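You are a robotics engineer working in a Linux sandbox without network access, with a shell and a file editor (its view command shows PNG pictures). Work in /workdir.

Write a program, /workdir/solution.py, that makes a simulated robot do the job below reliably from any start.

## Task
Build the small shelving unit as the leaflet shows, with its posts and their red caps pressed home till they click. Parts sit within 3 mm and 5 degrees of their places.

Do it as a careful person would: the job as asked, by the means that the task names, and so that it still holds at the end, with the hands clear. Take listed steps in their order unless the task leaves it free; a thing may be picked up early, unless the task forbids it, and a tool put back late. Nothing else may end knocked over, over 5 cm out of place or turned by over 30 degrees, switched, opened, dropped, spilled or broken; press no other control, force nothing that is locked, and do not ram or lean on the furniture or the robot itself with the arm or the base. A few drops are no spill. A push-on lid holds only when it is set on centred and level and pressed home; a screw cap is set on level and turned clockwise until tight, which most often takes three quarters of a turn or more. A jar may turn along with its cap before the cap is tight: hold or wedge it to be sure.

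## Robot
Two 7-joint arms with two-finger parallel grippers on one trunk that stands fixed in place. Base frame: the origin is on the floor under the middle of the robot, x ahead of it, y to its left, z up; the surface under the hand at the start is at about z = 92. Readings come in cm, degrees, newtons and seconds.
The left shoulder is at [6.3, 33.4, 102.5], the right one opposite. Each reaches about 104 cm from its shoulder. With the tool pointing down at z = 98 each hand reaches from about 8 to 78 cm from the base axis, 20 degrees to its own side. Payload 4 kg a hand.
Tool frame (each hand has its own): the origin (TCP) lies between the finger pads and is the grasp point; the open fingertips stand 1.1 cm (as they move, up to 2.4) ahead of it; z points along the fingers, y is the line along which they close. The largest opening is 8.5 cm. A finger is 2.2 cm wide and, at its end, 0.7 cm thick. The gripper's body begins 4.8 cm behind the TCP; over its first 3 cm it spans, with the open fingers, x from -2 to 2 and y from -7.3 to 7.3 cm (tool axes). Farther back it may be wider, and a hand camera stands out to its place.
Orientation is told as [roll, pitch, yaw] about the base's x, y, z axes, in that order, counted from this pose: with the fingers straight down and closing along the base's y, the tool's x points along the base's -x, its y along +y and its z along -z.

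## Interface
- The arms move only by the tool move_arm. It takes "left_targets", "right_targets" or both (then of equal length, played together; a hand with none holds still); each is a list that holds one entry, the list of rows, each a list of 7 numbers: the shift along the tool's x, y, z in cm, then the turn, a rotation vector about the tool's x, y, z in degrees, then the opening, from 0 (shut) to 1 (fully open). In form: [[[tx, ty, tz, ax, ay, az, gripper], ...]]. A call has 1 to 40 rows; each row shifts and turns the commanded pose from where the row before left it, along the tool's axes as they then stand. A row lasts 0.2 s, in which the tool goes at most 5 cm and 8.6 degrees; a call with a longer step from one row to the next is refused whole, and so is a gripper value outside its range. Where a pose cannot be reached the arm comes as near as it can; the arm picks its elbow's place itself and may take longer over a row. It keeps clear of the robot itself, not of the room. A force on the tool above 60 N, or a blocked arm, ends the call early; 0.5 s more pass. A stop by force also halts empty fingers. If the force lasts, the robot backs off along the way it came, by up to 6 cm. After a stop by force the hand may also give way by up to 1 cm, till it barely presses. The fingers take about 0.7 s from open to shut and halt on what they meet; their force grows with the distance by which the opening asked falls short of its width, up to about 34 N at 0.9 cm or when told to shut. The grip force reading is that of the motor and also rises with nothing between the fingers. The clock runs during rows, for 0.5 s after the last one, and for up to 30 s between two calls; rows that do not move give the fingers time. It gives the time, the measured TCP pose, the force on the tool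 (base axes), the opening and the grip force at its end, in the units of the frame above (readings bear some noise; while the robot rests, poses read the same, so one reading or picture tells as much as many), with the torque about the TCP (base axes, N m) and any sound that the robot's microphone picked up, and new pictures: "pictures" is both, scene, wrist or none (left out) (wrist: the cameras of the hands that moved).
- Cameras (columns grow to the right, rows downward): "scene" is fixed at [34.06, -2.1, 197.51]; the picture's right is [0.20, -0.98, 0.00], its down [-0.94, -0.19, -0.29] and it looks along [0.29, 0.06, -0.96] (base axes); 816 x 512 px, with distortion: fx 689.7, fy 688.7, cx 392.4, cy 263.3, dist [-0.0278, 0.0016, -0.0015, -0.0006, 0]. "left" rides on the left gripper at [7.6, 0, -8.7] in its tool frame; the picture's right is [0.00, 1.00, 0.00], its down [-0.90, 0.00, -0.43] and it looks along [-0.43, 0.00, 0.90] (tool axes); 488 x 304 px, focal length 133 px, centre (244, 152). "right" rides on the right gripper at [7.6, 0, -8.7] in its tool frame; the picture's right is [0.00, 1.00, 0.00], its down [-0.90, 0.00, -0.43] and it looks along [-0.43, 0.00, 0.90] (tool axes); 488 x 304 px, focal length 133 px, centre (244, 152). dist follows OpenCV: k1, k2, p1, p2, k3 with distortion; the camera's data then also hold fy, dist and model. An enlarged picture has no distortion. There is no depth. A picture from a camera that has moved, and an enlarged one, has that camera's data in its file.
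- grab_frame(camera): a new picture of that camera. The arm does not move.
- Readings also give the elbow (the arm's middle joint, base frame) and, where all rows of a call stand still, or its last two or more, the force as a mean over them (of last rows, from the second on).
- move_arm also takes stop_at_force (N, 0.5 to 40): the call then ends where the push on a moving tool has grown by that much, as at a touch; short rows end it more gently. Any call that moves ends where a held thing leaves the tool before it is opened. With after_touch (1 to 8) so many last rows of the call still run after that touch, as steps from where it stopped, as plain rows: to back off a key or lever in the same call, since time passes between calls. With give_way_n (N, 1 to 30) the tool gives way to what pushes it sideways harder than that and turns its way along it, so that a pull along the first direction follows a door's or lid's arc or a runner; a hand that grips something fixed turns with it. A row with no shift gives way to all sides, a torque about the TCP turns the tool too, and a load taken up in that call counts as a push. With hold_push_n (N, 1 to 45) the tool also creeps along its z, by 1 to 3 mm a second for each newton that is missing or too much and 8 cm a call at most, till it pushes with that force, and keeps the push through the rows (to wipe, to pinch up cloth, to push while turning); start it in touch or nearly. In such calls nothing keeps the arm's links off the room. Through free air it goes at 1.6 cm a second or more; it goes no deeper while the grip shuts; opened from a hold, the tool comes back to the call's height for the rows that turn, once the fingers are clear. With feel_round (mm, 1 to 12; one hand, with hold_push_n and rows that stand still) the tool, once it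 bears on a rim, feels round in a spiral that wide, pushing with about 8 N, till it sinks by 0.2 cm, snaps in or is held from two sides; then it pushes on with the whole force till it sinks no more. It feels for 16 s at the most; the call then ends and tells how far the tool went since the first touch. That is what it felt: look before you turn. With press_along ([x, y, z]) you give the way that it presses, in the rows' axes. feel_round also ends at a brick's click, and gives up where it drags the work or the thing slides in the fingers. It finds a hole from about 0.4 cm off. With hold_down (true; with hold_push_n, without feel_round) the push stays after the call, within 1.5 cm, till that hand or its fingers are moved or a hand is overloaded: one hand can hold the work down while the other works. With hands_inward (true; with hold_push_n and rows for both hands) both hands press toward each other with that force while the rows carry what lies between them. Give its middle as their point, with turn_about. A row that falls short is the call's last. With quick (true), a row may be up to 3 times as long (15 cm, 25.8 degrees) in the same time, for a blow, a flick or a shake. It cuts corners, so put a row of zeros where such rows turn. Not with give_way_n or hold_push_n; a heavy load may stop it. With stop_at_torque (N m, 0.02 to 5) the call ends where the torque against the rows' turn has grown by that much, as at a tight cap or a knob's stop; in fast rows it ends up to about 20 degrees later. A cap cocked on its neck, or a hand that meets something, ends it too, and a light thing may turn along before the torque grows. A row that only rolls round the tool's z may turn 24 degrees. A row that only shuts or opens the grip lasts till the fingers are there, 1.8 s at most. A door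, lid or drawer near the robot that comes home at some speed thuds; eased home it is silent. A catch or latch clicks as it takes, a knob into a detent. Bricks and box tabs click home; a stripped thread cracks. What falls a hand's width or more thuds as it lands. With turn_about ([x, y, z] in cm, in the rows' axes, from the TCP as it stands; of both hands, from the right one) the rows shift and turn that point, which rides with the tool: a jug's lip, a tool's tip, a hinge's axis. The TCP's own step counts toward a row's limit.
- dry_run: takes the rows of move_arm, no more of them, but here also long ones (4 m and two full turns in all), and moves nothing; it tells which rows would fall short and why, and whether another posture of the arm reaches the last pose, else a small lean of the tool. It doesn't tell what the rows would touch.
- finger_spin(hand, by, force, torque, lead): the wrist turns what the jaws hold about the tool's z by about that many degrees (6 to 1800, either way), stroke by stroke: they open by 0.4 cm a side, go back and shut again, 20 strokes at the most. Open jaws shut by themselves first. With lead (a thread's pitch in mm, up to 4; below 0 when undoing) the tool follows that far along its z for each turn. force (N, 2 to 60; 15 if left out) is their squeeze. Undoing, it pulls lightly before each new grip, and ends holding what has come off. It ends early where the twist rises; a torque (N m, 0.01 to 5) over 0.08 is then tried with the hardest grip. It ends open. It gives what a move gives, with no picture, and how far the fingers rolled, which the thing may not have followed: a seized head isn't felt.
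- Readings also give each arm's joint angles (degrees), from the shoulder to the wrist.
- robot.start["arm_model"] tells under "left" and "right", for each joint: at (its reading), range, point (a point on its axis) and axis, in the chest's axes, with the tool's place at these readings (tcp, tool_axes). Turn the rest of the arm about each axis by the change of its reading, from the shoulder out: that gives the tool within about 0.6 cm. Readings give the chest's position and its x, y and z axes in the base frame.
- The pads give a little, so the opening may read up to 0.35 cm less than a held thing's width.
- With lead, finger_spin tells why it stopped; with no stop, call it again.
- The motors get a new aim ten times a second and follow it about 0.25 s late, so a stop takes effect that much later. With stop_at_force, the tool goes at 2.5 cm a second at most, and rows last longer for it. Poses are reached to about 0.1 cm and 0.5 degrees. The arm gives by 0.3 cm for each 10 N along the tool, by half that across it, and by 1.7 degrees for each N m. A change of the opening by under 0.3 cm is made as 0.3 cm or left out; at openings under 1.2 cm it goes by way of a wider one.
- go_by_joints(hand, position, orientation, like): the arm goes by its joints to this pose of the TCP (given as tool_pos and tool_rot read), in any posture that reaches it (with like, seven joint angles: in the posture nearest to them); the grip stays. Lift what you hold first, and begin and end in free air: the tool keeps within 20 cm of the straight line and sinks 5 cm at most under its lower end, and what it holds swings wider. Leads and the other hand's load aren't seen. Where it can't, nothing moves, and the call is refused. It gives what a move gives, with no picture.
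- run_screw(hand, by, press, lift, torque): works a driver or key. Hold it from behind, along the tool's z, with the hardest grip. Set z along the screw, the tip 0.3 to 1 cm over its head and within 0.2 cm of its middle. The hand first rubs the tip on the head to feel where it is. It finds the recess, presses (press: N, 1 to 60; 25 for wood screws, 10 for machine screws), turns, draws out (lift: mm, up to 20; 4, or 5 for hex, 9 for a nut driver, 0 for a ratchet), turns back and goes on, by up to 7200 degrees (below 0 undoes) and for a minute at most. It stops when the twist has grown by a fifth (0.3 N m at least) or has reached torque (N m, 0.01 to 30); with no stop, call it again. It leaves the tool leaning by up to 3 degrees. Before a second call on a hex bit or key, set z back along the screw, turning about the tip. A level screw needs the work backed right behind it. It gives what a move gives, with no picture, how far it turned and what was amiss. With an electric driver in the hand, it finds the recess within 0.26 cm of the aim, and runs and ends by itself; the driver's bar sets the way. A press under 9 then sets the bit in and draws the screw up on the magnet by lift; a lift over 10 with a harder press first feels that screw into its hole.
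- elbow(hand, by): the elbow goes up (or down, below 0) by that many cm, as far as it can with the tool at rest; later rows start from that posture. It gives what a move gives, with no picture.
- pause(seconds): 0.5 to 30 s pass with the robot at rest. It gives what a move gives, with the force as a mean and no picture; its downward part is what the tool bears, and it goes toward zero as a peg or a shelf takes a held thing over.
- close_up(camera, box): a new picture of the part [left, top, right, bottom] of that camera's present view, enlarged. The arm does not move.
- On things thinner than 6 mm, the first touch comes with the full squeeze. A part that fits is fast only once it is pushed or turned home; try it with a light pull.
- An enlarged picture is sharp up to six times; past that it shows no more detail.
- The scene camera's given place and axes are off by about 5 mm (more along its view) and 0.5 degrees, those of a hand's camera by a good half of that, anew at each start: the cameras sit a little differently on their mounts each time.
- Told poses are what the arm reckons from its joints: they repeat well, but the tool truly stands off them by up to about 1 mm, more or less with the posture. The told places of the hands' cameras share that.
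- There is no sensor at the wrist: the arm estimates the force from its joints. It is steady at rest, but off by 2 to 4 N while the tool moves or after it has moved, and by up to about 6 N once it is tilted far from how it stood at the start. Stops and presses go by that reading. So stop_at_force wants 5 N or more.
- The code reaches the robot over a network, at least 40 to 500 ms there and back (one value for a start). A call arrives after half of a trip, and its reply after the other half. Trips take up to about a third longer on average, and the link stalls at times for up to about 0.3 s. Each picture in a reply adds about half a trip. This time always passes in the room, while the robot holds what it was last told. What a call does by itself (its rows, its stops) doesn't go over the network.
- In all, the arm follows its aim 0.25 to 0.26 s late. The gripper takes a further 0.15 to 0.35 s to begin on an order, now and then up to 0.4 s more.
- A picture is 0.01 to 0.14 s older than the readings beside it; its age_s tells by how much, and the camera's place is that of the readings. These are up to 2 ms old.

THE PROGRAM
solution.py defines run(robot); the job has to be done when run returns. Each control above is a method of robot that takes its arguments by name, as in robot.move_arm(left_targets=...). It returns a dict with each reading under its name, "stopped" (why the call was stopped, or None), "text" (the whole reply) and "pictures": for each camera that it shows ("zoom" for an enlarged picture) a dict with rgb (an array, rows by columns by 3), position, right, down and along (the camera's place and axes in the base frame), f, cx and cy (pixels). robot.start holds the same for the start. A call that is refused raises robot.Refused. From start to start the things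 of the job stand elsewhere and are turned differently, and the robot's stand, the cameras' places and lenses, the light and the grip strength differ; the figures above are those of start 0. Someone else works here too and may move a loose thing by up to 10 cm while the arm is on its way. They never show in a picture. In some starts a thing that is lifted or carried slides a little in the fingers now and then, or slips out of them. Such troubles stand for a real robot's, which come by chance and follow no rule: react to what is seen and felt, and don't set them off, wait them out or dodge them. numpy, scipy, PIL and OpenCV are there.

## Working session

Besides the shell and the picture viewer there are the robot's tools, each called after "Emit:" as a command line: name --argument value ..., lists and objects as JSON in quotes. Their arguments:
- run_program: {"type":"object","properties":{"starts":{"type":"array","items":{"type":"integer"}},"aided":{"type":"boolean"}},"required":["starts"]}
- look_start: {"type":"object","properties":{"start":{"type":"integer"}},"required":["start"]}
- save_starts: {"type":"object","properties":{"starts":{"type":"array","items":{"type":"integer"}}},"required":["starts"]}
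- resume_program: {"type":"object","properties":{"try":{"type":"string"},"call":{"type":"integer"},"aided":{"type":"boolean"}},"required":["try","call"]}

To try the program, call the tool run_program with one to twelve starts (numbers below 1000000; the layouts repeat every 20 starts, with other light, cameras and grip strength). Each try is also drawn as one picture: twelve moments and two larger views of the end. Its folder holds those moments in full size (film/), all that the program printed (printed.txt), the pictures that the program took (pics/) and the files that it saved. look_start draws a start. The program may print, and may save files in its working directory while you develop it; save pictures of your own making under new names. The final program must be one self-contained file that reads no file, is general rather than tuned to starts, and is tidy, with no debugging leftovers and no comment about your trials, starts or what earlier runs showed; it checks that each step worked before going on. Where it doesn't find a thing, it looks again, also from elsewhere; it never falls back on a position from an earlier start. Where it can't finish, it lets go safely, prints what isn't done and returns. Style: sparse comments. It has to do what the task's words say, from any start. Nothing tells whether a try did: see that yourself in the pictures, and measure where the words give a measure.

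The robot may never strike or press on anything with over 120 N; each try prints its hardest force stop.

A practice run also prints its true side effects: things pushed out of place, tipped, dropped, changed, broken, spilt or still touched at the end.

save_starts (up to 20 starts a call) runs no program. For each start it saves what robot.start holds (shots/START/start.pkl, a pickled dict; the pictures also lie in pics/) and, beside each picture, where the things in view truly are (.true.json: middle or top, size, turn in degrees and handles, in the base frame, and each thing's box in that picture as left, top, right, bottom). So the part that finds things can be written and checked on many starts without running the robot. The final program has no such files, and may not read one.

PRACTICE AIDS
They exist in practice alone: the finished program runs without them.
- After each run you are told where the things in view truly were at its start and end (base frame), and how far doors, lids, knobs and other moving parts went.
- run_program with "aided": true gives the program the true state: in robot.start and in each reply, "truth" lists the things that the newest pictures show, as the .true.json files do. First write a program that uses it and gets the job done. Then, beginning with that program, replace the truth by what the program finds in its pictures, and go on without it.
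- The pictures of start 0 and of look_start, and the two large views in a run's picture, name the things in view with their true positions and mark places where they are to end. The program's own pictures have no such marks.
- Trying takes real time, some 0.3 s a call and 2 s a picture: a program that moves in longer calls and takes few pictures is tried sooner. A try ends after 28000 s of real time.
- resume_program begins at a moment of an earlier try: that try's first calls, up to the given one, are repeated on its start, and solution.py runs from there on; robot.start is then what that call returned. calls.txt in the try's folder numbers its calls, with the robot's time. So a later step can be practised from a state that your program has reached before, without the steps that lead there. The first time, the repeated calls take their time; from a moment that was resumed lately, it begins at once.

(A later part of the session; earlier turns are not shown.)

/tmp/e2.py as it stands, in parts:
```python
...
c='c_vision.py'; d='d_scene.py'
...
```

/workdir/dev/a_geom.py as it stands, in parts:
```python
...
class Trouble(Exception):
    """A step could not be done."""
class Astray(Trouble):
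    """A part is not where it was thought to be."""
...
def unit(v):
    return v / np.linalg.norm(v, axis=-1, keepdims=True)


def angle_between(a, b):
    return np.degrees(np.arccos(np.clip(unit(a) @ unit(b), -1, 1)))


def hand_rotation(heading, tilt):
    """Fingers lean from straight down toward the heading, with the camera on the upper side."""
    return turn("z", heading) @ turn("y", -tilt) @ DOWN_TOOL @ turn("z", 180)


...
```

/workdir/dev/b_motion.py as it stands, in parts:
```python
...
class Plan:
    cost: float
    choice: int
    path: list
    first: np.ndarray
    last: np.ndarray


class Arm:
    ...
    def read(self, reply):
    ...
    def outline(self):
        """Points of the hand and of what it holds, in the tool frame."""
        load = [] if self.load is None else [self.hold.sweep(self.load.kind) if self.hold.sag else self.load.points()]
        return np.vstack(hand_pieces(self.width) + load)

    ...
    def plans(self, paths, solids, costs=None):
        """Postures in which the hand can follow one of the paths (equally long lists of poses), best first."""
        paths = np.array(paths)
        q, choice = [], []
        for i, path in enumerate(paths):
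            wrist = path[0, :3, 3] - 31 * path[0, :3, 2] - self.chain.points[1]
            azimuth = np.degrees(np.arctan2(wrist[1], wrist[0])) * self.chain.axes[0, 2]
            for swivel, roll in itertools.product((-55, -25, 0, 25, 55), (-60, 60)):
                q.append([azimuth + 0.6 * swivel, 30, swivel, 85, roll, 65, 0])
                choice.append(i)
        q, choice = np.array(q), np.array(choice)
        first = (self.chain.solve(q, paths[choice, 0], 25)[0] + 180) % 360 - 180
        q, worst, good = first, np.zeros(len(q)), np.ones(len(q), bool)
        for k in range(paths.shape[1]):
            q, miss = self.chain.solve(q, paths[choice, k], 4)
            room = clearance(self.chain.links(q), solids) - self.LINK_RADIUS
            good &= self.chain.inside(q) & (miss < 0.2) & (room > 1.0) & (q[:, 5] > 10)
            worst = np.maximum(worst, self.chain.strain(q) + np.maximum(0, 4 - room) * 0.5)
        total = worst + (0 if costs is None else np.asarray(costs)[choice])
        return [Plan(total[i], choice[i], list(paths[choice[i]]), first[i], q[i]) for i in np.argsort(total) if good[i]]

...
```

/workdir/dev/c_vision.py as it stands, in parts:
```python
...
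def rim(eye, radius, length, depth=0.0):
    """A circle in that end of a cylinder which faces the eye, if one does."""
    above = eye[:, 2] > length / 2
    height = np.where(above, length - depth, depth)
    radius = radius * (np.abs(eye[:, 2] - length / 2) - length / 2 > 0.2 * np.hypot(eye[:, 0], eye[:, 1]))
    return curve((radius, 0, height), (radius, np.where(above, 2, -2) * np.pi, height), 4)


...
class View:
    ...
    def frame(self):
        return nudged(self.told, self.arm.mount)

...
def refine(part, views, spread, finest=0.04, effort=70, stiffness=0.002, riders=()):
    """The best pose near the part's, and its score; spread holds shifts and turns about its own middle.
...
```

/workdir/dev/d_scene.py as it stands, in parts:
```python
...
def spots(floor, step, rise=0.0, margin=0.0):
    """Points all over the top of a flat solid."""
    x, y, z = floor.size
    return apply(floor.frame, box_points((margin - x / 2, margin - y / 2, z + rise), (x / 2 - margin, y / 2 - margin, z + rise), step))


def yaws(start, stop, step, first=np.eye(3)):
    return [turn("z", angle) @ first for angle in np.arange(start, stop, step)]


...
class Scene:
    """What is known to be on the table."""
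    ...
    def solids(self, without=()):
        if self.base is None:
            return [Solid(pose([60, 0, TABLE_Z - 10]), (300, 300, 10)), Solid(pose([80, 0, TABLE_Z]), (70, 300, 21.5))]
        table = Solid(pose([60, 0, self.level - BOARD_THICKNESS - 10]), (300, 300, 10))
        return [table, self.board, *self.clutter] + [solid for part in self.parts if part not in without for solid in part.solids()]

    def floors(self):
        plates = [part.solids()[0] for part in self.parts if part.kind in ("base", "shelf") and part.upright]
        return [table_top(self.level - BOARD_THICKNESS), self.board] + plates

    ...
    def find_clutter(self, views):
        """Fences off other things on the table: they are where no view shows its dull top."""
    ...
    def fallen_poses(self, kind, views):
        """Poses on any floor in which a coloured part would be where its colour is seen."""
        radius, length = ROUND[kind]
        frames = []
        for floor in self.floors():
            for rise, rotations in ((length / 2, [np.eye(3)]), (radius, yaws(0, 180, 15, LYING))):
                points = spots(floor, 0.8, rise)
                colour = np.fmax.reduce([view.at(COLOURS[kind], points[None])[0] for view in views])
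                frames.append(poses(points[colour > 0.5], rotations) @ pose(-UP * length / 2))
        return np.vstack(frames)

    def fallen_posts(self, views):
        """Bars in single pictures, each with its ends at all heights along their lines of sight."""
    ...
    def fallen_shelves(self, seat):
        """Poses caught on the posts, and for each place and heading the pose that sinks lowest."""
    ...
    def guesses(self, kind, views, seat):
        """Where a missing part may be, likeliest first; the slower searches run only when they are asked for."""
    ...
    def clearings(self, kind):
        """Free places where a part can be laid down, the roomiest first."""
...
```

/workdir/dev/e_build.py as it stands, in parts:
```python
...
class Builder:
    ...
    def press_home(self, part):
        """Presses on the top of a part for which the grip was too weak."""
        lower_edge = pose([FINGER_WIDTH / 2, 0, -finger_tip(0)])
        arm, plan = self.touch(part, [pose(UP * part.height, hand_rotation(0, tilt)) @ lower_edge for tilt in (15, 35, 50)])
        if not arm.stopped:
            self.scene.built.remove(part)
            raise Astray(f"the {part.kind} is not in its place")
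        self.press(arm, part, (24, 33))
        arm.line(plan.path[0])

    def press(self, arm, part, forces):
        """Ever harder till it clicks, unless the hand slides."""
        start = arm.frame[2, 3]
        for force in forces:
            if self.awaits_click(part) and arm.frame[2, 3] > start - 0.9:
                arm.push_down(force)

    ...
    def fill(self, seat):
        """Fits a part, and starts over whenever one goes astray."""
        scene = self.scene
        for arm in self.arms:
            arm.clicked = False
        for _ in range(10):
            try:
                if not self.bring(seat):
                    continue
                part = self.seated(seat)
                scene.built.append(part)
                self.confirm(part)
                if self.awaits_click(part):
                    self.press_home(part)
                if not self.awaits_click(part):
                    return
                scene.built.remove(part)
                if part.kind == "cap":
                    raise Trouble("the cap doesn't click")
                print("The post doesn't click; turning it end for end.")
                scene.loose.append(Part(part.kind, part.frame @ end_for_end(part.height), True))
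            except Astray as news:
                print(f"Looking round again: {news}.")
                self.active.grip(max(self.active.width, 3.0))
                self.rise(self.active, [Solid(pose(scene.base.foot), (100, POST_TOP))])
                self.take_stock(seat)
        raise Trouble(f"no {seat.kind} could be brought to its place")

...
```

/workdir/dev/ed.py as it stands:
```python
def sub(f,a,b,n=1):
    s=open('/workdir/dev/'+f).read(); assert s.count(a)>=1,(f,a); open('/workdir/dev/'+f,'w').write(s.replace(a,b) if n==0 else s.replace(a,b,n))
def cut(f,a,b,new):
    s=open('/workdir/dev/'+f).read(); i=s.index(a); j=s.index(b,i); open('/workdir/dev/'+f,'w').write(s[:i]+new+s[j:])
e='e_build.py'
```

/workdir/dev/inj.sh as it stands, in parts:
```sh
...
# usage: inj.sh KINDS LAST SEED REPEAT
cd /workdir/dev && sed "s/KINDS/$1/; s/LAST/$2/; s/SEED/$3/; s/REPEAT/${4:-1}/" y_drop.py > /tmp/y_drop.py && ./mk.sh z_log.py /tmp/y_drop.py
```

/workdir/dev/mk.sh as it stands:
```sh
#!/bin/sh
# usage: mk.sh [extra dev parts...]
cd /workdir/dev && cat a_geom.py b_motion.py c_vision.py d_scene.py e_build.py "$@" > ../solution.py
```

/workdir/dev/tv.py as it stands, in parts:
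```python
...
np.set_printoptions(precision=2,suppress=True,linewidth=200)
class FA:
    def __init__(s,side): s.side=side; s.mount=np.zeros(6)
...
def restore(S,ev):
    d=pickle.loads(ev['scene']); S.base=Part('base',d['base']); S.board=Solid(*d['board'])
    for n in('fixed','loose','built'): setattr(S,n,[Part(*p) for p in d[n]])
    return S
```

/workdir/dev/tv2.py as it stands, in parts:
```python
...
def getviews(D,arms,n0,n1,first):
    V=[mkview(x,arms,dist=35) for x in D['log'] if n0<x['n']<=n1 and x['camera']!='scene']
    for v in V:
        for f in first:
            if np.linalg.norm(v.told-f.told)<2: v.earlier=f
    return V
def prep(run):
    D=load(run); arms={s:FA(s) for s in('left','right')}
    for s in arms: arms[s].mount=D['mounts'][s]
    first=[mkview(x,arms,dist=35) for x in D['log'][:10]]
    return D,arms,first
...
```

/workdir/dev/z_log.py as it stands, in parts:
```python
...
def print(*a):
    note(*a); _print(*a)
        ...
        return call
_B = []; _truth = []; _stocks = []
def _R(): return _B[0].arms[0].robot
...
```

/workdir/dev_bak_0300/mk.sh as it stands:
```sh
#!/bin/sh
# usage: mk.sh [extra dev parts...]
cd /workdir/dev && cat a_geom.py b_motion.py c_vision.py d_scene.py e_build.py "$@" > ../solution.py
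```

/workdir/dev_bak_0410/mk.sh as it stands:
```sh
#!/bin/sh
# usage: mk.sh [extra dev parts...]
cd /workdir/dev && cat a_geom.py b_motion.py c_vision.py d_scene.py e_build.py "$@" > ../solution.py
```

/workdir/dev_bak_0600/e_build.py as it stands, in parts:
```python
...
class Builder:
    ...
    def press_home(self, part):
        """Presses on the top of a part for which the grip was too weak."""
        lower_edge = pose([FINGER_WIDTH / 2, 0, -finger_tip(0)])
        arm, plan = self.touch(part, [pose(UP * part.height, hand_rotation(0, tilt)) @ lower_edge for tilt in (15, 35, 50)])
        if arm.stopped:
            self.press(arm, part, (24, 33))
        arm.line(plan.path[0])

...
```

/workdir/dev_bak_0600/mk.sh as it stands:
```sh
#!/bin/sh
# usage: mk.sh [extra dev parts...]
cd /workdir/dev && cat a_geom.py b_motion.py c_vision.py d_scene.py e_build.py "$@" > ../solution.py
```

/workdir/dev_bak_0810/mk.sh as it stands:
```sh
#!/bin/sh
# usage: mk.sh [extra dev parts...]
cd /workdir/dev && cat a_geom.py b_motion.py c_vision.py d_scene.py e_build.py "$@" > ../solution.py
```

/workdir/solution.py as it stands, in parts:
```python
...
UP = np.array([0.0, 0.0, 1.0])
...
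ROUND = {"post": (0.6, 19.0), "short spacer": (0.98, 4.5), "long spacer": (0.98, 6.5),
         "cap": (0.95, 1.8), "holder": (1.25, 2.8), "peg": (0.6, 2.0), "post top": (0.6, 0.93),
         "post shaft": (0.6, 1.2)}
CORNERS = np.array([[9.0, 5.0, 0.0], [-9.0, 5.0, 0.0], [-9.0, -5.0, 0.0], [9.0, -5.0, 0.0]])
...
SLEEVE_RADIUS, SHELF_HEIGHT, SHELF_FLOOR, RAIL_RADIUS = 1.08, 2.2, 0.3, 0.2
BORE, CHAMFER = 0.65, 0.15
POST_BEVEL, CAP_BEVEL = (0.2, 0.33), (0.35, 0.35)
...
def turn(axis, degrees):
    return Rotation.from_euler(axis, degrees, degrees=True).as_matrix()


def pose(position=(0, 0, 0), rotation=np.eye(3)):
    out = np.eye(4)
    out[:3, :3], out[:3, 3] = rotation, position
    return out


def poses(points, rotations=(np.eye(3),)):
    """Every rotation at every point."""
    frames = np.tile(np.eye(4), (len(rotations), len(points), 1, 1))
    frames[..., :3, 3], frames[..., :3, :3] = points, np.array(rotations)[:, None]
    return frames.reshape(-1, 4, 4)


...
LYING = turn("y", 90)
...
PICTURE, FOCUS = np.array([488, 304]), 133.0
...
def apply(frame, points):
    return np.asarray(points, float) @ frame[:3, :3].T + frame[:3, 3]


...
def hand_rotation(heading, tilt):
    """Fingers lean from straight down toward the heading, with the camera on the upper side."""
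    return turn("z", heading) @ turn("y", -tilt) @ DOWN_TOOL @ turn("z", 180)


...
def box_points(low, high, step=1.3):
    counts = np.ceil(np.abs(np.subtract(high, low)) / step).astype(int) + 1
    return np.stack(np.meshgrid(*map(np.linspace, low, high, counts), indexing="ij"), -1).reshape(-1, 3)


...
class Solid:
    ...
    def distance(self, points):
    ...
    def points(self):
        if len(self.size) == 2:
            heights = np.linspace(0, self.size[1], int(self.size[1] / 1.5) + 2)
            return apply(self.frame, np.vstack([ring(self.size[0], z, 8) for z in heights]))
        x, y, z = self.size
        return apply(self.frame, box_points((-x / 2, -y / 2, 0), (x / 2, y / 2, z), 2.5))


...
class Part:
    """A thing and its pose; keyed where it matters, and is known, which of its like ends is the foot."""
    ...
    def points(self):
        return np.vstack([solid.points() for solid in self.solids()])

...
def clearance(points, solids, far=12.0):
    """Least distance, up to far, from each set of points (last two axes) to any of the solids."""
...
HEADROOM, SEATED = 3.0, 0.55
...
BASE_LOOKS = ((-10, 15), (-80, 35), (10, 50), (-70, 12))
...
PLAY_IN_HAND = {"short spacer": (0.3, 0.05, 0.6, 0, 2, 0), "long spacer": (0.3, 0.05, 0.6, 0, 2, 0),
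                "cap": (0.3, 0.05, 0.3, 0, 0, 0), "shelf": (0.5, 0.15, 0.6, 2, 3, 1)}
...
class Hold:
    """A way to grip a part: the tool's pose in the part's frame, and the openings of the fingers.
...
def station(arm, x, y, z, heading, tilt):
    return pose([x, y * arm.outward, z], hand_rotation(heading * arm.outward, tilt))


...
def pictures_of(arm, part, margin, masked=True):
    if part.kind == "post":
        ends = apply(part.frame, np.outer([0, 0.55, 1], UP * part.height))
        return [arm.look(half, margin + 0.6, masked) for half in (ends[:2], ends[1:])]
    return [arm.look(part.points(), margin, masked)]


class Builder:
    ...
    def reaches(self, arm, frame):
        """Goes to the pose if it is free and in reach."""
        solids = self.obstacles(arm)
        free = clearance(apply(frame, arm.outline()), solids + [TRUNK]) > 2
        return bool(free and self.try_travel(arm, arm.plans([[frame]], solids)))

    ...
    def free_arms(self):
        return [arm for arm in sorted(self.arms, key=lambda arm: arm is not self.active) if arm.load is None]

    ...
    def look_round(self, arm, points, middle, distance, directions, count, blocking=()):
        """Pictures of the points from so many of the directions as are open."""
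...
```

```bash
cd /workdir/dev && python - <<'EOF'
from ed import *
cut('a_geom.py','def angle_between','def hand_rotation','')
s=open('z_log.py').read(); open('z_log.py','w').write(s.replace("_B = []; _truth","def angle_between(a, b): return np.degrees(np.arccos(np.clip(unit(a) @ unit(b), -1, 1)))\n_B = []; _truth",1))
s=open('tv.py').read(); open('tv.py','w').write(s.replace("class FA:","def angle_between(a, b): return np.degrees(np.arccos(np.clip(unit(a) @ unit(b), -1, 1)))\nclass FA:",1))
sub('b_motion.py','''    cost: float
    choice: int
    path: list
    first: np.ndarray
    last: np.ndarray
''','''    """Poses for the hand to follow, and the posture in which it begins."""
    cost: float
    path: list
    first: np.ndarray
''')
sub('b_motion.py','Plan(total[i], choice[i], list(paths[choice[i]]), first[i], q[i])','Plan(total[i], list(paths[choice[i]]), first[i])')
sub(e,'''        if not arm.stopped:
            self.scene.built.remove(part)
            raise Astray(f"the {part.kind} is not in its place")
        self.press(arm, part, (24, 33))
''','''        if arm.stopped:
            self.press(arm, part, (24, 33))
''')
sub(e,'''raise Trouble("the cap doesn't click")''','''raise Astray("the cap doesn't click")''')
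EOF
for f in a_geom b_motion c_vision d_scene e_build; do awk -v f=$f 'length>124{print f":"FNR": "$0}' $f.py; done
```

```text
b_motion:257:         targets = np.random.default_rng(0).normal((self.q + plan.first) / 2, 18 + np.abs(self.q - plan.first) / 4, (3000, 7))
c_vision:102:             return [("any", tube(eye, radius, length, 1, POST_BEVEL)[:, :-3]), ("any", rim(eye, radius - POST_BEVEL[0], length))]
c_vision:108:             return [("red", tube(eye, radius, length, 1, CAP_BEVEL)), ("dark", rim(eye, BORE * (eye[:, 2] < 0), length, CHAMFER))]
d_scene:18:     return apply(floor.frame, box_points((margin - x / 2, margin - y / 2, z + rise), (x / 2 - margin, y / 2 - margin, z + rise), step))
d_scene:58:         return [table, self.board, *self.clutter] + [solid for part in self.parts if part not in without for solid in part.solids()]
d_scene:175:         flat = np.vstack([pose(table.frame[:3, 3] + UP * 10, rotation) @ poses(lattice) for rotation in yaws(0, 180, 3.6, LYING)])
d_scene:194:         frames = [seat.frame @ poses(box_points((-4, -4, 0), (4, 4, 16), 2.0), [a @ b for a in yaws(-12, 13, 12) for b in tilts])]
d_scene:199:         tilts = np.array([turn("xy", angles) for angles in itertools.product((0, 7, -7, 16, -16, 30, -30, 50, -50), (0, 5, -5, 12, -12, 25, -25))])
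d_scene:243:         tops = [floor.top for floor in self.floors() if floor.top < z and floor.distance(np.array([x, y, floor.top - 0.1])) < 0]
e_build:12: FURTHER_LOOKS = ((56, 44, 124, 10, 10), (58, 4, 126, -30, 10), (56, 30, 112, -80, 60), (42, 10, 108, -10, 65), (50, 30, 122, -140, 20))
e_build:40:         return np.vstack([points @ turn("y", np.copysign(angle, points[:, 0].mean())) for angle in np.arange(0, self.sag + 1, 20)])
e_build:46:         return [Hold(pose([place * side, -CORNERS[0, 1], 3.05], hand_rotation(90 - 90 * side, tilt)), 2 * RAIL_RADIUS, 2.5, 2.5, slope=1)
e_build:53:         return Hold(pose(UP * height - rotation[:, 2] * depth, rotation), 2 * radius, 2 * radius + spare, 2 * radius + 1, sag)
e_build:154:         room = clearance(apply(arm.frame, arm.outline()) + heights[:, None, None] * UP, [*self.scene.solids(), *unseen], HEADROOM)
e_build:178:             views += [arm.view(PICTURE * (0.5, 0.335), 0.5, 35) for place in stations if self.reaches(arm, station(arm, *place))]
e_build:209:         close = [view for arm in self.free_arms() for view in self.look_round(arm, mouths, mouths.mean(0), 22, BASE_LOOKS, 4)]
e_build:385:             seen, score = refine(part, pictures_of(arm, part, 1.5, part.kind == "shelf"), PLAY_IN_HAND[part.kind], stiffness=0.004)
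```

```bash
cd /workdir/dev && python - <<'EOF'
from ed import *
sub('b_motion.py','''        targets = np.random.default_rng(0).normal((self.q + plan.first) / 2, 18 + np.abs(self.q - plan.first) / 4, (3000, 7))
''','''        middle, span = (self.q + plan.first) / 2, np.abs(self.q - plan.first)
        targets = np.random.default_rng(0).normal(middle, 18 + span / 4, (3000, 7))
''')
sub('c_vision.py','''[:, :-3]), ("any", rim(eye, radius - POST_BEVEL[0], length))]''','''[:, :-3]),
                    ("any", rim(eye, radius - POST_BEVEL[0], length))]''')
sub('c_vision.py','''CAP_BEVEL)), ("dark", rim(eye, BORE * (eye''','''CAP_BEVEL)),
                    ("dark", rim(eye, BORE * (eye''')
sub('d_scene.py','''    x, y, z = floor.size
    return apply(floor.frame, box_points((margin - x / 2, margin - y / 2, z + rise), (x / 2 - margin, y / 2 - margin, z + rise), step))
''','''    x, y, z = floor.size[0] / 2 - margin, floor.size[1] / 2 - margin, floor.size[2] + rise
    return apply(floor.frame, box_points((-x, -y, z), (x, y, z), step))
''')
sub('d_scene.py','''        return [table, self.board, *self.clutter] + [solid for part in self.parts if part not in without for solid in part.solids()]
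''','''        pieces = [solid for part in self.parts if part not in without for solid in part.solids()]
        return [table, self.board, *self.clutter, *pieces]
''')
sub('d_scene.py','''        flat = np.vstack([pose(table.frame[:3, 3] + UP * 10, rotation) @ poses(lattice) for rotation in yaws(0, 180, 3.6, LYING)])
''','''        flat = np.vstack([pose(table.frame[:3, 3] + UP * 10, spin) @ poses(lattice) for spin in yaws(0, 180, 3.6, LYING)])
''')
sub('d_scene.py','''        frames = [seat.frame @ poses(box_points((-4, -4, 0), (4, 4, 16), 2.0), [a @ b for a in yaws(-12, 13, 12) for b in tilts])]
''','''        askew = [spin @ tilt for spin in yaws(-12, 13, 12) for tilt in tilts]
        frames = [seat.frame @ poses(box_points((-4, -4, 0), (4, 4, 16), 2.0), askew)]
''')
sub('d_scene.py','''        tilts = np.array([turn("xy", angles) for angles in itertools.product((0, 7, -7, 16, -16, 30, -30, 50, -50), (0, 5, -5, 12, -12, 25, -25))])
''','''        tilts = turn("xy", list(itertools.product((0, 7, -7, 16, -16, 30, -30, 50, -50), (0, 5, -5, 12, -12, 25, -25))))
''')
sub('d_scene.py','''        tops = [floor.top for floor in self.floors() if floor.top < z and floor.distance(np.array([x, y, floor.top - 0.1])) < 0]
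''','''        tops = [floor.top for floor in self.floors()
                if floor.top < z and floor.distance(np.array([x, y, floor.top - 0.1])) < 0]
''')
sub(e,'(56, 30, 112, -80, 60), (42, 10,','(56, 30, 112, -80, 60),\n                 (42, 10,')
sub(e,'''        return np.vstack([points @ turn("y", np.copysign(angle, points[:, 0].mean())) for angle in np.arange(0, self.sag + 1, 20)])
''','''        angles = np.copysign(np.arange(0, self.sag + 1, 20), points[:, 0].mean())
        return np.vstack([points @ turn("y", angle) for angle in angles])
''')
cut(e,'''        return [Hold(pose([place * side''','''    radius, length = ROUND[kind]

    def across''','''        tools = [pose([place * side, -CORNERS[0, 1], 3.05], hand_rotation(90 - 90 * side, tilt))
                 for place, tilt in ((1.3, 15), (0, 35), (-4, 15), (4, 15), (0, -20), (-4, 40)) for side in (1, -1)]
        return [Hold(tool, 2 * RAIL_RADIUS, 2.5, 2.5, slope=1) for tool in tools]
''')
sub(e,'''        return Hold(pose(UP * height - rotation[:, 2] * depth, rotation), 2 * radius, 2 * radius + spare, 2 * radius + 1, sag)
''','''        tool = pose(UP * height - rotation[:, 2] * depth, rotation)
        return Hold(tool, 2 * radius, 2 * radius + spare, 2 * radius + 1, sag)
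''')
sub(e,'''        room = clearance(apply(arm.frame, arm.outline()) + heights[:, None, None] * UP, [*self.scene.solids(), *unseen], HEADROOM)
''','''        hand = apply(arm.frame, arm.outline()) + heights[:, None, None] * UP
        room = clearance(hand, [*self.scene.solids(), *unseen], HEADROOM)
''')
sub(e,'''            views += [arm.view(PICTURE * (0.5, 0.335), 0.5, 35) for place in stations if self.reaches(arm, station(arm, *place))]
''','''            for place in stations:
                if self.reaches(arm, station(arm, *place)):
                    views.append(arm.view(PICTURE * (0.5, 0.335), 0.5, 35))
''')
sub(e,'''        close = [view for arm in self.free_arms() for view in self.look_round(arm, mouths, mouths.mean(0), 22, BASE_LOOKS, 4)]
''','''        close = [view for arm in self.free_arms()
                 for view in self.look_round(arm, mouths, mouths.mean(0), 22, BASE_LOOKS, 4)]
''')
sub(e,'''            seen, score = refine(part, pictures_of(arm, part, 1.5, part.kind == "shelf"), PLAY_IN_HAND[part.kind], stiffness=0.004)
''','''            views = pictures_of(arm, part, 1.5, part.kind == "shelf")
            seen, score = refine(part, views, PLAY_IN_HAND[part.kind], stiffness=0.004)
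''')
EOF
./mk.sh; awk 'length>124' ../solution.py | wc -l
cat > /tmp/t76.py <<'EOF'
import sys; sys.path.insert(0,'/workdir/dev')
from tv2 import *
D,arms,first=prep('027_start77'); E=D['events']; k=[i for i,e in enumerate(E) if e['what']=='stock']
ev=E[k[0]]; S=restore(Scene(),ev); S.find_clutter(first); print(len(S.clutter))
V=getviews(D,arms,ev['n'],ev['n']+60,first)[:10]
seat=Part('shelf',S.base.frame@ev['seat']); F=S.fallen_shelves(seat); print(F.shape); print(S.fallen_posts(V[:1]).shape)
for g in S.guesses('shelf',V,seat): print(g.middle,g.axis)
print([c.middle for c in S.clearings('cap')][::2])
EOF
cd /tmp; export OMP_NUM_THREADS=1 OPENBLAS_NUM_THREADS=1; (timeout 300 python /tmp/t76.py > /tmp/o1.txt 2>&1 & timeout 300 python /workdir/dev/fake.py 6 2>&1 | tail -19 | cut -c1-100 > /tmp/o2.txt; wait); cat /tmp/o1.txt /tmp/o2.txt
```

```text
0
26
(39975, 4, 4)
(6300, 4, 4)
[63.18 42.98 94.36] [0. 0. 1.]
[63.01 27.49 94.36] [0. 0. 1.]
[63.03 27.5  94.22] [0.   0.01 1.  ]
[63.04 43.01 94.19] [-0.03 -0.01  1.  ]
[array([37.  , -0.5 , 93.01]), array([37.  , 10.  , 93.01]), array([ 37.  , -11.  ,  93.01]), array([37.  , 20.5 , 93.01])]
post    r legs 1 lifts 0 cost 0.0 at [ 66.5  16.9 103.8] head 10 tops [6.0, 15.0]; 5.1s
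post    r legs 1 lifts 0 cost 0.0 at [ 66.5  -0.9 103.8] head -10 tops [6.0, 15.0]; 4.7s
post    r legs 4 lifts 0 cost 0.0 at [ 56.5  16.9 103.8] head 10 tops [6.0, 15.0]; 5.1s
post    r legs 5 lifts 0 cost 0.0 at [ 56.5  -0.9 103.8] head -10 tops [6.0, 15.0]; 5.5s
short    l legs 6 lifts 0 cost 0.0 at [66.8 17.5 99.8] head -70 tops [21.0, 21.0]; 4.6s
short    r legs 3 lifts 0 cost 3.0 at [66.7 -1.5 99.8] head 60 tops [21.0, 21.0]; 4.0s
short    r legs 5 lifts 0 cost 0.1 at [56.5 16.8 99.8] head 20 tops [21.0, 21.0]; 5.3s
short    r legs 1 lifts 0 cost 0.0 at [56.5 -0.8 99.8] head -20 tops [21.0, 21.0]; 4.4s
shelf    l legs 7 lifts 0 cost 10.7 at [ 57.    6.7 103.8] head -90 tops [16.5, 6.0]; 7.2s
long     r legs 5 lifts 0 cost 0.0 at [ 66.8  16.5 108.2] head 70 tops [13.5, 12.0]; 5.2s
long     r legs 4 lifts 0 cost 0.0 at [ 66.8  -1.5 108.2] head 70 tops [13.5, 12.0]; 6.0s
long     r legs 5 lifts 0 cost 0.1 at [ 56.5  16.9 108.2] head 10 tops [13.5, 12.0]; 5.7s
long     r legs 1 lifts 0 cost 0.0 at [ 56.5  -0.9 108.2] head -10 tops [13.5, 12.0]; 5.9s
shelf    l legs 5 lifts 0 cost 5.9 at [ 57.    6.7 112.5] head -90 tops [7.5, 4.5]; 3.0s
cap    l legs 5 lifts 0 cost 0.1 at [ 66.4  16.6 114.6] head 30 tops [4.5, 6.0]; 7.7s
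cap    r legs 4 lifts 0 cost 0.0 at [ 66.6  -1.6 114.6] head 60 tops [4.5, 6.0]; 6.9s
cap    r legs 5 lifts 0 cost 0.1 at [ 56.9  16.3 114.6] head 80 tops [4.5, 6.0]; 7.6s
cap    r legs 4 lifts 0 cost 0.0 at [ 56.3  -0.8 114.6] head -20 tops [4.5, 6.0]; 6.4s
383
```

```bash
cd /workdir/dev && ./mk.sh && cp ../solution.py /workdir/dev/final_v1.py && cp -r /workdir/dev /workdir/dev_bak_0945 && md5sum ../solution.py
```

```text
e1554151b5cd5bfdf14c62d21840be06  ../solution.py
```

Emit:
run_program --starts '[1000,1001,1002,1003,1004,1005,1006,1007,1008,1009]'

```text
start 1000: the program ran to its end; ended at 1141 s after 504 calls; force stops 0; side effects: none; picture: runs/028_start1000/film.png
truly, at the start (base frame, cm): short spacer middle [59.5, -11.0, 95.4], turned -90.0 degrees; short spacer middle [59.5, -17.2, 95.4], turned -90.0 degrees; short spacer middle [59.5, -23.4, 95.4], turned -90.0 degrees; short spacer middle [59.5, -29.6, 95.4], turned -90.0 degrees; basket shelf middle [63.0, 28.1, 94.3], turned 0.0 degrees; long spacer middle [66.5, -11.0, 96.4], turned -90.0 degrees; long spacer middle [66.5, -17.2, 96.4], turned -90.0 degrees; long spacer middle [66.5, -23.4, 96.4], turned -90.0 degrees; long spacer middle [66.5, -29.6, 96.4], turned -90.0 degrees; basket shelf middle [63.0, 43.1, 94.3], turned 0.0 degrees; steel post middle [73.5, -11.0, 102.7], turned -90.0 degrees; steel post middle [73.5, -17.2, 102.7], turned -90.0 degrees; steel post middle [73.5, -23.4, 102.7], turned -90.0 degrees; steel post middle [73.5, -29.6, 102.7], turned -90.0 degrees; post cap middle [53.0, -11.0, 94.1], turned -90.0 degrees; post cap middle [53.0, -17.2, 94.1], turned -90.0 degrees
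truly, at the end (base frame, cm): short spacer middle [67.0, -1.0, 98.4], turned -19.0 degrees; short spacer middle [57.0, 16.9, 98.4], turned -60.0 degrees; short spacer middle [57.0, -1.1, 98.4], turned -51.0 degrees; basket shelf middle [62.0, 8.1, 101.8], turned -90.0 degrees; long spacer middle [67.0, 17.0, 106.1], turned -9.0 degrees; long spacer middle [67.0, -1.0, 106.1], turned 10.0 degrees; long spacer middle [57.0, 16.9, 106.1], turned -40.0 degrees; long spacer middle [57.0, -1.0, 106.1], turned -49.0 degrees; basket shelf middle [62.0, 7.9, 110.5], turned -90.0 degrees; steel post middle [67.0, 17.0, 103.5], turned -59.0 degrees; steel post middle [67.0, -1.0, 103.5], turned -80.0 degrees; post cap middle [67.0, 17.0, 112.7], turned -60.0 degrees; post cap middle [67.0, -1.0, 112.7], turned -120.0 degrees; post cap middle [57.0, 17.0, 112.7], turned -110.0 degrees; post cap middle [57.0, -1.0, 112.7], turned -21.0 degrees; raisin box middle [29.7, -53.8, 98.7], turned 0.0 degrees
The shelving unit is built.

start 1001: the simulator could not run this start; take another

start 1002: the simulator could not run this start; take another

start 1003: the program ran to its end; ended at 1232 s after 515 calls; force stops 0; side effects: none; picture: runs/028_start1003/film.png
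truly, at the start (base frame, cm): short spacer middle [59.5, -11.0, 95.4], turned -90.0 degrees; short spacer middle [59.5, -17.2, 95.4], turned -90.0 degrees; short spacer middle [59.5, -23.4, 95.4], turned -90.0 degrees; short spacer middle [59.5, -29.6, 95.4], turned -90.0 degrees; basket shelf middle [63.0, 28.1, 94.3], turned 0.0 degrees; long spacer middle [66.5, -11.0, 96.4], turned -90.0 degrees; long spacer middle [66.5, -17.2, 96.4], turned -90.0 degrees; long spacer middle [66.5, -23.4, 96.4], turned -90.0 degrees; long spacer middle [66.5, -29.6, 96.4], turned -90.0 degrees; basket shelf middle [63.0, 43.1, 94.3], turned 0.0 degrees; steel post middle [73.5, -11.0, 102.7], turned -90.0 degrees; steel post middle [73.5, -17.2, 102.7], turned -90.0 degrees; steel post middle [73.5, -23.4, 102.7], turned -90.0 degrees; steel post middle [73.5, -29.6, 102.7], turned -90.0 degrees; post cap middle [53.0, -11.0, 94.1], turned -90.0 degrees; post cap middle [53.0, -17.2, 94.1], turned -90.0 degrees
truly, at the end (base frame, cm): short spacer middle [67.0, -1.0, 98.4], turned -19.0 degrees; short spacer middle [57.0, 17.0, 98.4], turned -60.0 degrees; short spacer middle [57.0, -1.0, 98.4], turned -50.0 degrees; basket shelf middle [61.9, 8.0, 101.8], turned -90.0 degrees; long spacer middle [67.0, 17.0, 106.1], turned -9.0 degrees; long spacer middle [67.0, -1.0, 106.1], turned 10.0 degrees; long spacer middle [57.0, 17.0, 106.1], turned -40.0 degrees; long spacer middle [57.0, -1.0, 106.1], turned -50.0 degrees; basket shelf middle [61.9, 8.0, 110.5], turned -90.0 degrees; steel post middle [67.0, 17.0, 103.5], turned -60.0 degrees; steel post middle [67.0, -1.0, 103.5], turned -80.0 degrees; steel post middle [57.0, 17.0, 103.5], turned -50.0 degrees; post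 cap middle [67.0, 17.0, 112.7], turned -60.0 degrees; post cap middle [67.0, -1.0, 112.7], turned -119.0 degrees; post cap middle [57.0, 17.0, 112.7], turned -120.0 degrees; post cap middle [57.0, -1.0, 112.7], turned -19.0 degrees
The shelving unit is built.

start 1004: the program ran to its end; ended at 1419 s after 537 calls; force stops 0; side effects: none; picture: runs/028_start1004/film.png
truly, at the start (base frame, cm): short spacer middle [59.5, -11.0, 95.4], turned -90.0 degrees; short spacer middle [59.5, -17.2, 95.4], turned -90.0 degrees; short spacer middle [59.5, -23.4, 95.4], turned -90.0 degrees; short spacer middle [59.5, -29.6, 95.4], turned -90.0 degrees; basket shelf middle [63.0, 28.1, 94.3], turned 0.0 degrees; long spacer middle [66.5, -11.0, 96.4], turned -90.0 degrees; long spacer middle [66.5, -17.2, 96.4], turned -90.0 degrees; long spacer middle [66.5, -23.4, 96.4], turned -90.0 degrees; long spacer middle [66.5, -29.6, 96.4], turned -90.0 degrees; basket shelf middle [63.0, 43.1, 94.3], turned 0.0 degrees; steel post middle [73.5, -11.0, 102.7], turned -90.0 degrees; steel post middle [73.5, -17.2, 102.7], turned -90.0 degrees; steel post middle [73.5, -23.4, 102.7], turned -90.0 degrees; steel post middle [73.5, -29.6, 102.7], turned -90.0 degrees; post cap middle [53.0, -11.0, 94.1], turned -90.0 degrees; post cap middle [53.0, -17.2, 94.1], turned -90.0 degrees
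truly, at the end (base frame, cm): short spacer middle [67.0, -1.0, 98.4], turned -17.0 degrees; short spacer middle [57.0, 16.9, 98.4], turned -59.0 degrees; short spacer middle [57.0, -1.1, 98.4], turned -51.0 degrees; basket shelf middle [62.0, 7.9, 101.8], turned -90.0 degrees; long spacer middle [67.0, -1.0, 106.1], turned 9.0 degrees; long spacer middle [57.0, 17.0, 106.1], turned -40.0 degrees; long spacer middle [57.0, -1.0, 106.1], turned -49.0 degrees; basket shelf middle [62.1, 8.0, 110.5], turned -90.0 degrees; steel post middle [67.0, 17.0, 103.5], turned -60.0 degrees; steel post middle [67.0, -1.0, 103.5], turned -78.0 degrees; post cap middle [67.0, 17.0, 112.7], turned -60.0 degrees; post cap middle [67.0, -1.0, 112.7], turned -119.0 degrees; post cap middle [57.0, 17.0, 112.7], turned -120.0 degrees; post cap middle [57.0, -1.0, 112.7], turned -21.0 degrees; raisin box middle [29.7, -53.8, 98.7], turned 0.0 degrees; can of soup middle [42.8, -54.0, 97.5], turned -70.0 degrees
Looking round again: the shelf is not where it was.
The shelving unit is built.

start 1005: the simulator could not run this start; take another

start 1006: the program ran to its end; ended at 1264 s after 505 calls; force stops 0; side effects: none; picture: runs/028_start1006/film.png
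truly, at the start (base frame, cm): short spacer middle [59.5, -11.0, 95.4], turned -90.0 degrees; short spacer middle [59.5, -17.2, 95.4], turned -90.0 degrees; short spacer middle [59.5, -23.4, 95.4], turned -90.0 degrees; short spacer middle [59.5, -29.6, 95.4], turned -90.0 degrees; basket shelf middle [63.0, 28.1, 94.3], turned 0.0 degrees; long spacer middle [66.5, -11.0, 96.4], turned -90.0 degrees; long spacer middle [66.5, -17.2, 96.4], turned -90.0 degrees; long spacer middle [66.5, -23.4, 96.4], turned -90.0 degrees; long spacer middle [66.5, -29.6, 96.4], turned -90.0 degrees; basket shelf middle [63.0, 43.1, 94.3], turned 0.0 degrees; steel post middle [73.5, -11.0, 102.7], turned -90.0 degrees; steel post middle [73.5, -17.2, 102.7], turned -90.0 degrees; steel post middle [73.5, -23.4, 102.7], turned -90.0 degrees; steel post middle [73.5, -29.6, 102.7], turned -90.0 degrees; post cap middle [53.0, -11.0, 94.1], turned -90.0 degrees; post cap middle [53.0, -17.2, 94.1], turned -90.0 degrees
truly, at the end (base frame, cm): short spacer middle [67.0, 17.0, 98.4], turned -150.0 degrees; short spacer middle [67.1, -1.0, 98.4], turned -19.0 degrees; short spacer middle [57.0, 17.0, 98.4], turned -60.0 degrees; short spacer middle [57.0, -1.1, 98.4], turned -50.0 degrees; basket shelf middle [62.0, 8.0, 101.8], turned -90.0 degrees; long spacer middle [67.0, 17.0, 106.1], turned -9.0 degrees; long spacer middle [67.0, -1.0, 106.1], turned 10.0 degrees; long spacer middle [57.0, 17.0, 106.1], turned -39.0 degrees; long spacer middle [57.0, -1.1, 106.1], turned -49.0 degrees; basket shelf middle [62.0, 8.0, 110.5], turned -90.0 degrees; steel post middle [67.0, 17.0, 103.5], turned -60.0 degrees; steel post middle [67.0, -1.0, 103.5], turned -80.0 degrees; post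 cap middle [67.0, 17.0, 112.7], turned -60.0 degrees; post cap middle [67.0, -1.0, 112.7], turned -120.0 degrees; post cap middle [57.0, 17.0, 112.7], turned -120.0 degrees; post cap middle [57.0, -1.0, 112.7], turned -20.0 degrees
The shelving unit is built.

start 1007: the simulator could not run this start; take another

start 1008: the simulator could not run this start; take another

start 1009: the program ran to its end; ended at 1356 s after 514 calls; force stops 0; side effects: none; picture: runs/028_start1009/film.png
truly, at the start (base frame, cm): short spacer middle [59.5, -11.0, 95.4], turned -90.0 degrees; short spacer middle [59.5, -17.2, 95.4], turned -90.0 degrees; short spacer middle [59.5, -23.4, 95.4], turned -90.0 degrees; short spacer middle [59.5, -29.6, 95.4], turned -90.0 degrees; basket shelf middle [63.0, 28.1, 94.3], turned 0.0 degrees; long spacer middle [66.5, -11.0, 96.4], turned -90.0 degrees; long spacer middle [66.5, -17.2, 96.4], turned -90.0 degrees; long spacer middle [66.5, -23.4, 96.4], turned -90.0 degrees; long spacer middle [66.5, -29.6, 96.4], turned -90.0 degrees; basket shelf middle [63.0, 43.1, 94.3], turned 0.0 degrees; steel post middle [73.5, -11.0, 102.7], turned -90.0 degrees; steel post middle [73.5, -17.2, 102.7], turned -90.0 degrees; steel post middle [73.5, -23.4, 102.7], turned -90.0 degrees; steel post middle [73.5, -29.6, 102.7], turned -90.0 degrees; post cap middle [53.0, -11.0, 94.1], turned -90.0 degrees; post cap middle [53.0, -17.2, 94.1], turned -90.0 degrees
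truly, at the end (base frame, cm): short spacer middle [67.0, 17.0, 98.4], turned -149.0 degrees; short spacer middle [67.0, -0.9, 98.4], turned -19.0 degrees; short spacer middle [57.0, 17.0, 98.4], turned -60.0 degrees; short spacer middle [57.0, -1.0, 98.4], turned -50.0 degrees; basket shelf middle [62.0, 8.1, 101.8], turned -90.0 degrees; long spacer middle [67.0, 17.0, 106.1], turned -10.0 degrees; long spacer middle [67.0, -1.0, 106.1], turned 9.0 degrees; long spacer middle [57.0, 17.0, 106.1], turned -40.0 degrees; long spacer middle [57.0, -1.0, 106.1], turned -49.0 degrees; basket shelf middle [61.9, 7.9, 110.5], turned -90.0 degrees; steel post middle [67.0, 17.0, 103.5], turned -60.0 degrees; steel post middle [67.0, -1.0, 103.5], turned -79.0 degrees; post cap middle [67.0, 17.0, 112.7], turned -60.0 degrees; post cap middle [67.0, -1.0, 112.7], turned -121.0 degrees; post cap middle [57.0, 17.0, 112.7], turned -100.0 degrees; post cap middle [57.0, -1.0, 112.7], turned -99.0 degrees
The shelving unit is built.
```

```bash
cd /workdir; md5sum solution.py dev/final_v1.py; ls runs | tail -12; wc -l solution.py
```

```text
e1554151b5cd5bfdf14c62d21840be06  solution.py
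e1554151b5cd5bfdf14c62d21840be06  dev/final_v1.py
027_start76
027_start77
028_start1000
028_start1001
028_start1002
028_start1003
028_start1004
028_start1005
028_start1006
028_start1007
028_start1008
028_start1009
1712 solution.py
```

View /workdir/runs/028_start1004/film.png

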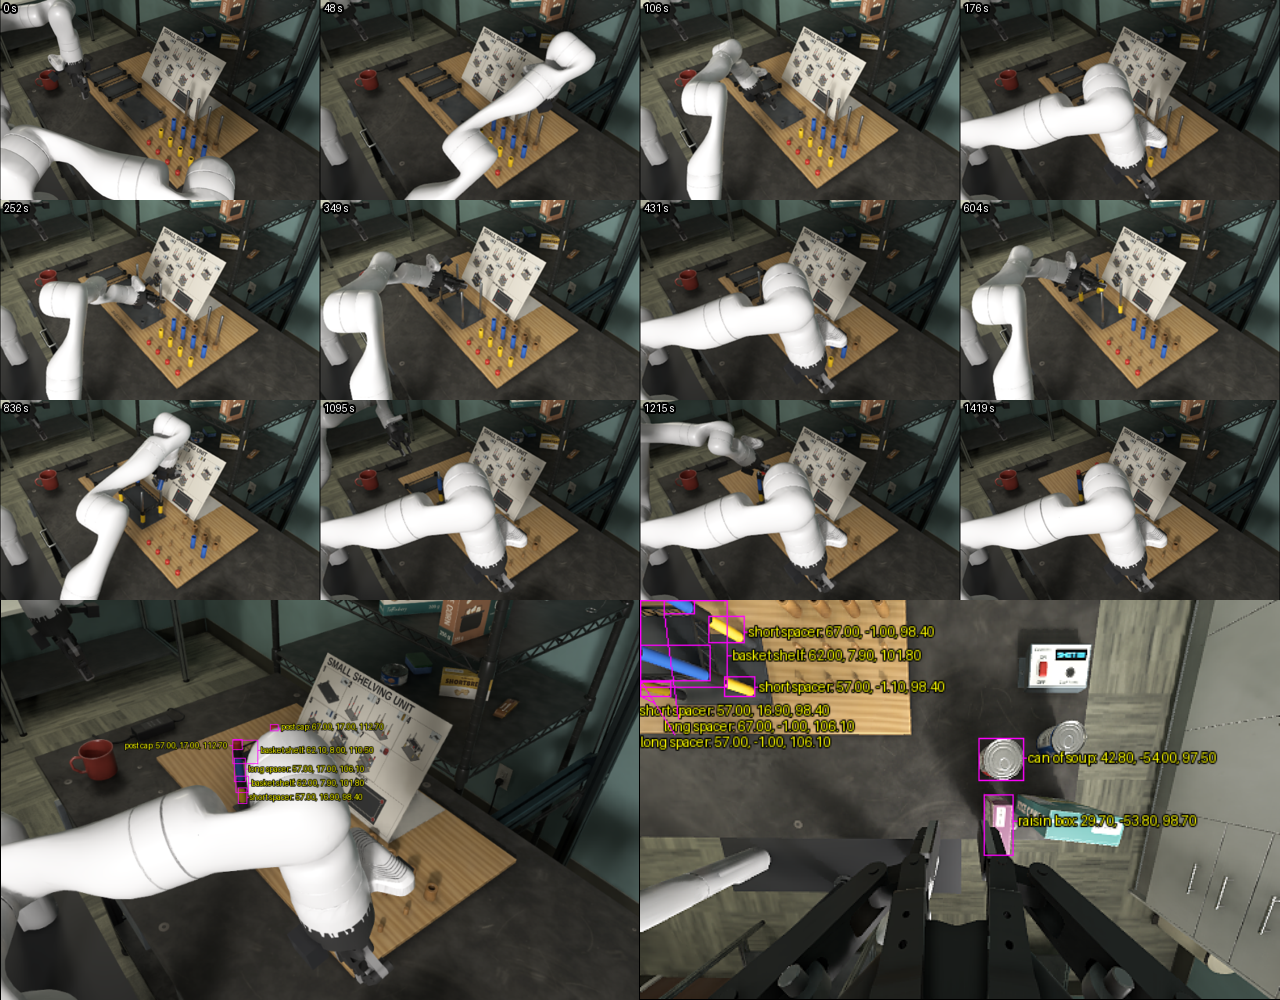

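```bash
cd /workdir/runs; for s in 1001 1002 1005 1007 1008 1004; do echo "== $s"; ls -la 028_start$s | head -12; tail -5 028_start$s/printed.txt 2>/dev/null; tail -2 028_start$s/calls.txt 2>/dev/null | cut -c1-200; done; df -h /workdir | tail -1; free -m
```

```text
== 1001
total 112
drwxr-xr-x  4 agent agent  4096 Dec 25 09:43 .
drwxr-xr-x 95 agent agent  4096 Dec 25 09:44 ..
drwxr-xr-x  2 agent agent 12288 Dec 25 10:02 .link
drwxr-xr-x  2 agent agent  4096 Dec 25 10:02 pics
-rw-r--r--  1 agent agent    64 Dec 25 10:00 printed.txt
-rw-r--r--  1 agent agent 83124 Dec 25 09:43 solution.py
Looking round again: the short spacer slipped from the fingers.
== 1002
total 112
drwxr-xr-x  4 agent agent  4096 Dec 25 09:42 .
drwxr-xr-x 95 agent agent  4096 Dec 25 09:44 ..
drwxr-xr-x  2 agent agent 16384 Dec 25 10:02 .link
drwxr-xr-x  2 agent agent  4096 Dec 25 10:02 pics
-rw-r--r--  1 agent agent     0 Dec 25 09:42 printed.txt
-rw-r--r--  1 agent agent 83124 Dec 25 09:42 solution.py
== 1005
total 112
drwxr-xr-x  4 agent agent  4096 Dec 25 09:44 .
drwxr-xr-x 95 agent agent  4096 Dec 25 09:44 ..
drwxr-xr-x  2 agent agent 16384 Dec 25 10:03 .link
drwxr-xr-x  2 agent agent  4096 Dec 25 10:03 pics
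-rw-r--r--  1 agent agent     0 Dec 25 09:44 printed.txt
-rw-r--r--  1 agent agent 83124 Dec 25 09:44 solution.py
== 1007
total 112
drwxr-xr-x  4 agent agent  4096 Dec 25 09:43 .
drwxr-xr-x 95 agent agent  4096 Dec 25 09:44 ..
drwxr-xr-x  2 agent agent 16384 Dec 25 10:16 .link
drwxr-xr-x  2 agent agent  4096 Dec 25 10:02 pics
-rw-r--r--  1 agent agent     0 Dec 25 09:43 printed.txt
-rw-r--r--  1 agent agent 83124 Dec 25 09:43 solution.py
== 1008
total 108
drwxr-xr-x  4 agent agent  4096 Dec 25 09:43 .
drwxr-xr-x 95 agent agent  4096 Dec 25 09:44 ..
drwxr-xr-x  2 agent agent 12288 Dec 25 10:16 .link
drwxr-xr-x  2 agent agent  4096 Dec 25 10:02 pics
-rw-r--r--  1 agent agent     0 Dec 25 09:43 printed.txt
-rw-r--r--  1 agent agent 83124 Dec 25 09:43 solution.py
== 1004
total 1808
drwxr-xr-x  4 agent agent    4096 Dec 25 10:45 .
drwxr-xr-x 95 agent agent    4096 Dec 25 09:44 ..
-rw-r--r--  1 agent agent   12048 Jan  1  1970 calls.txt
drwxr-xr-x  2 agent agent    4096 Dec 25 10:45 film
-rw-r--r--  1 agent agent 1723074 Jan  1  1970 film.png
drwxr-xr-x  2 agent agent   12288 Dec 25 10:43 pics
-rw-r--r--  1 agent agent      80 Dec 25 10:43 printed.txt
-rw-r--r--  1 agent agent   83124 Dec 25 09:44 solution.py
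Looking round again: the shelf is not where it was.
The shelving unit is built.
536 1414.8 s go_by_joints
537 1418.5 s go_by_joints
/dev/vda        252G  7.7G   74G  10% /
               total        used        free      shared  buff/cache   available
Mem:            3984         373        3629          13         213        3611
Swap:              0           0           0
```

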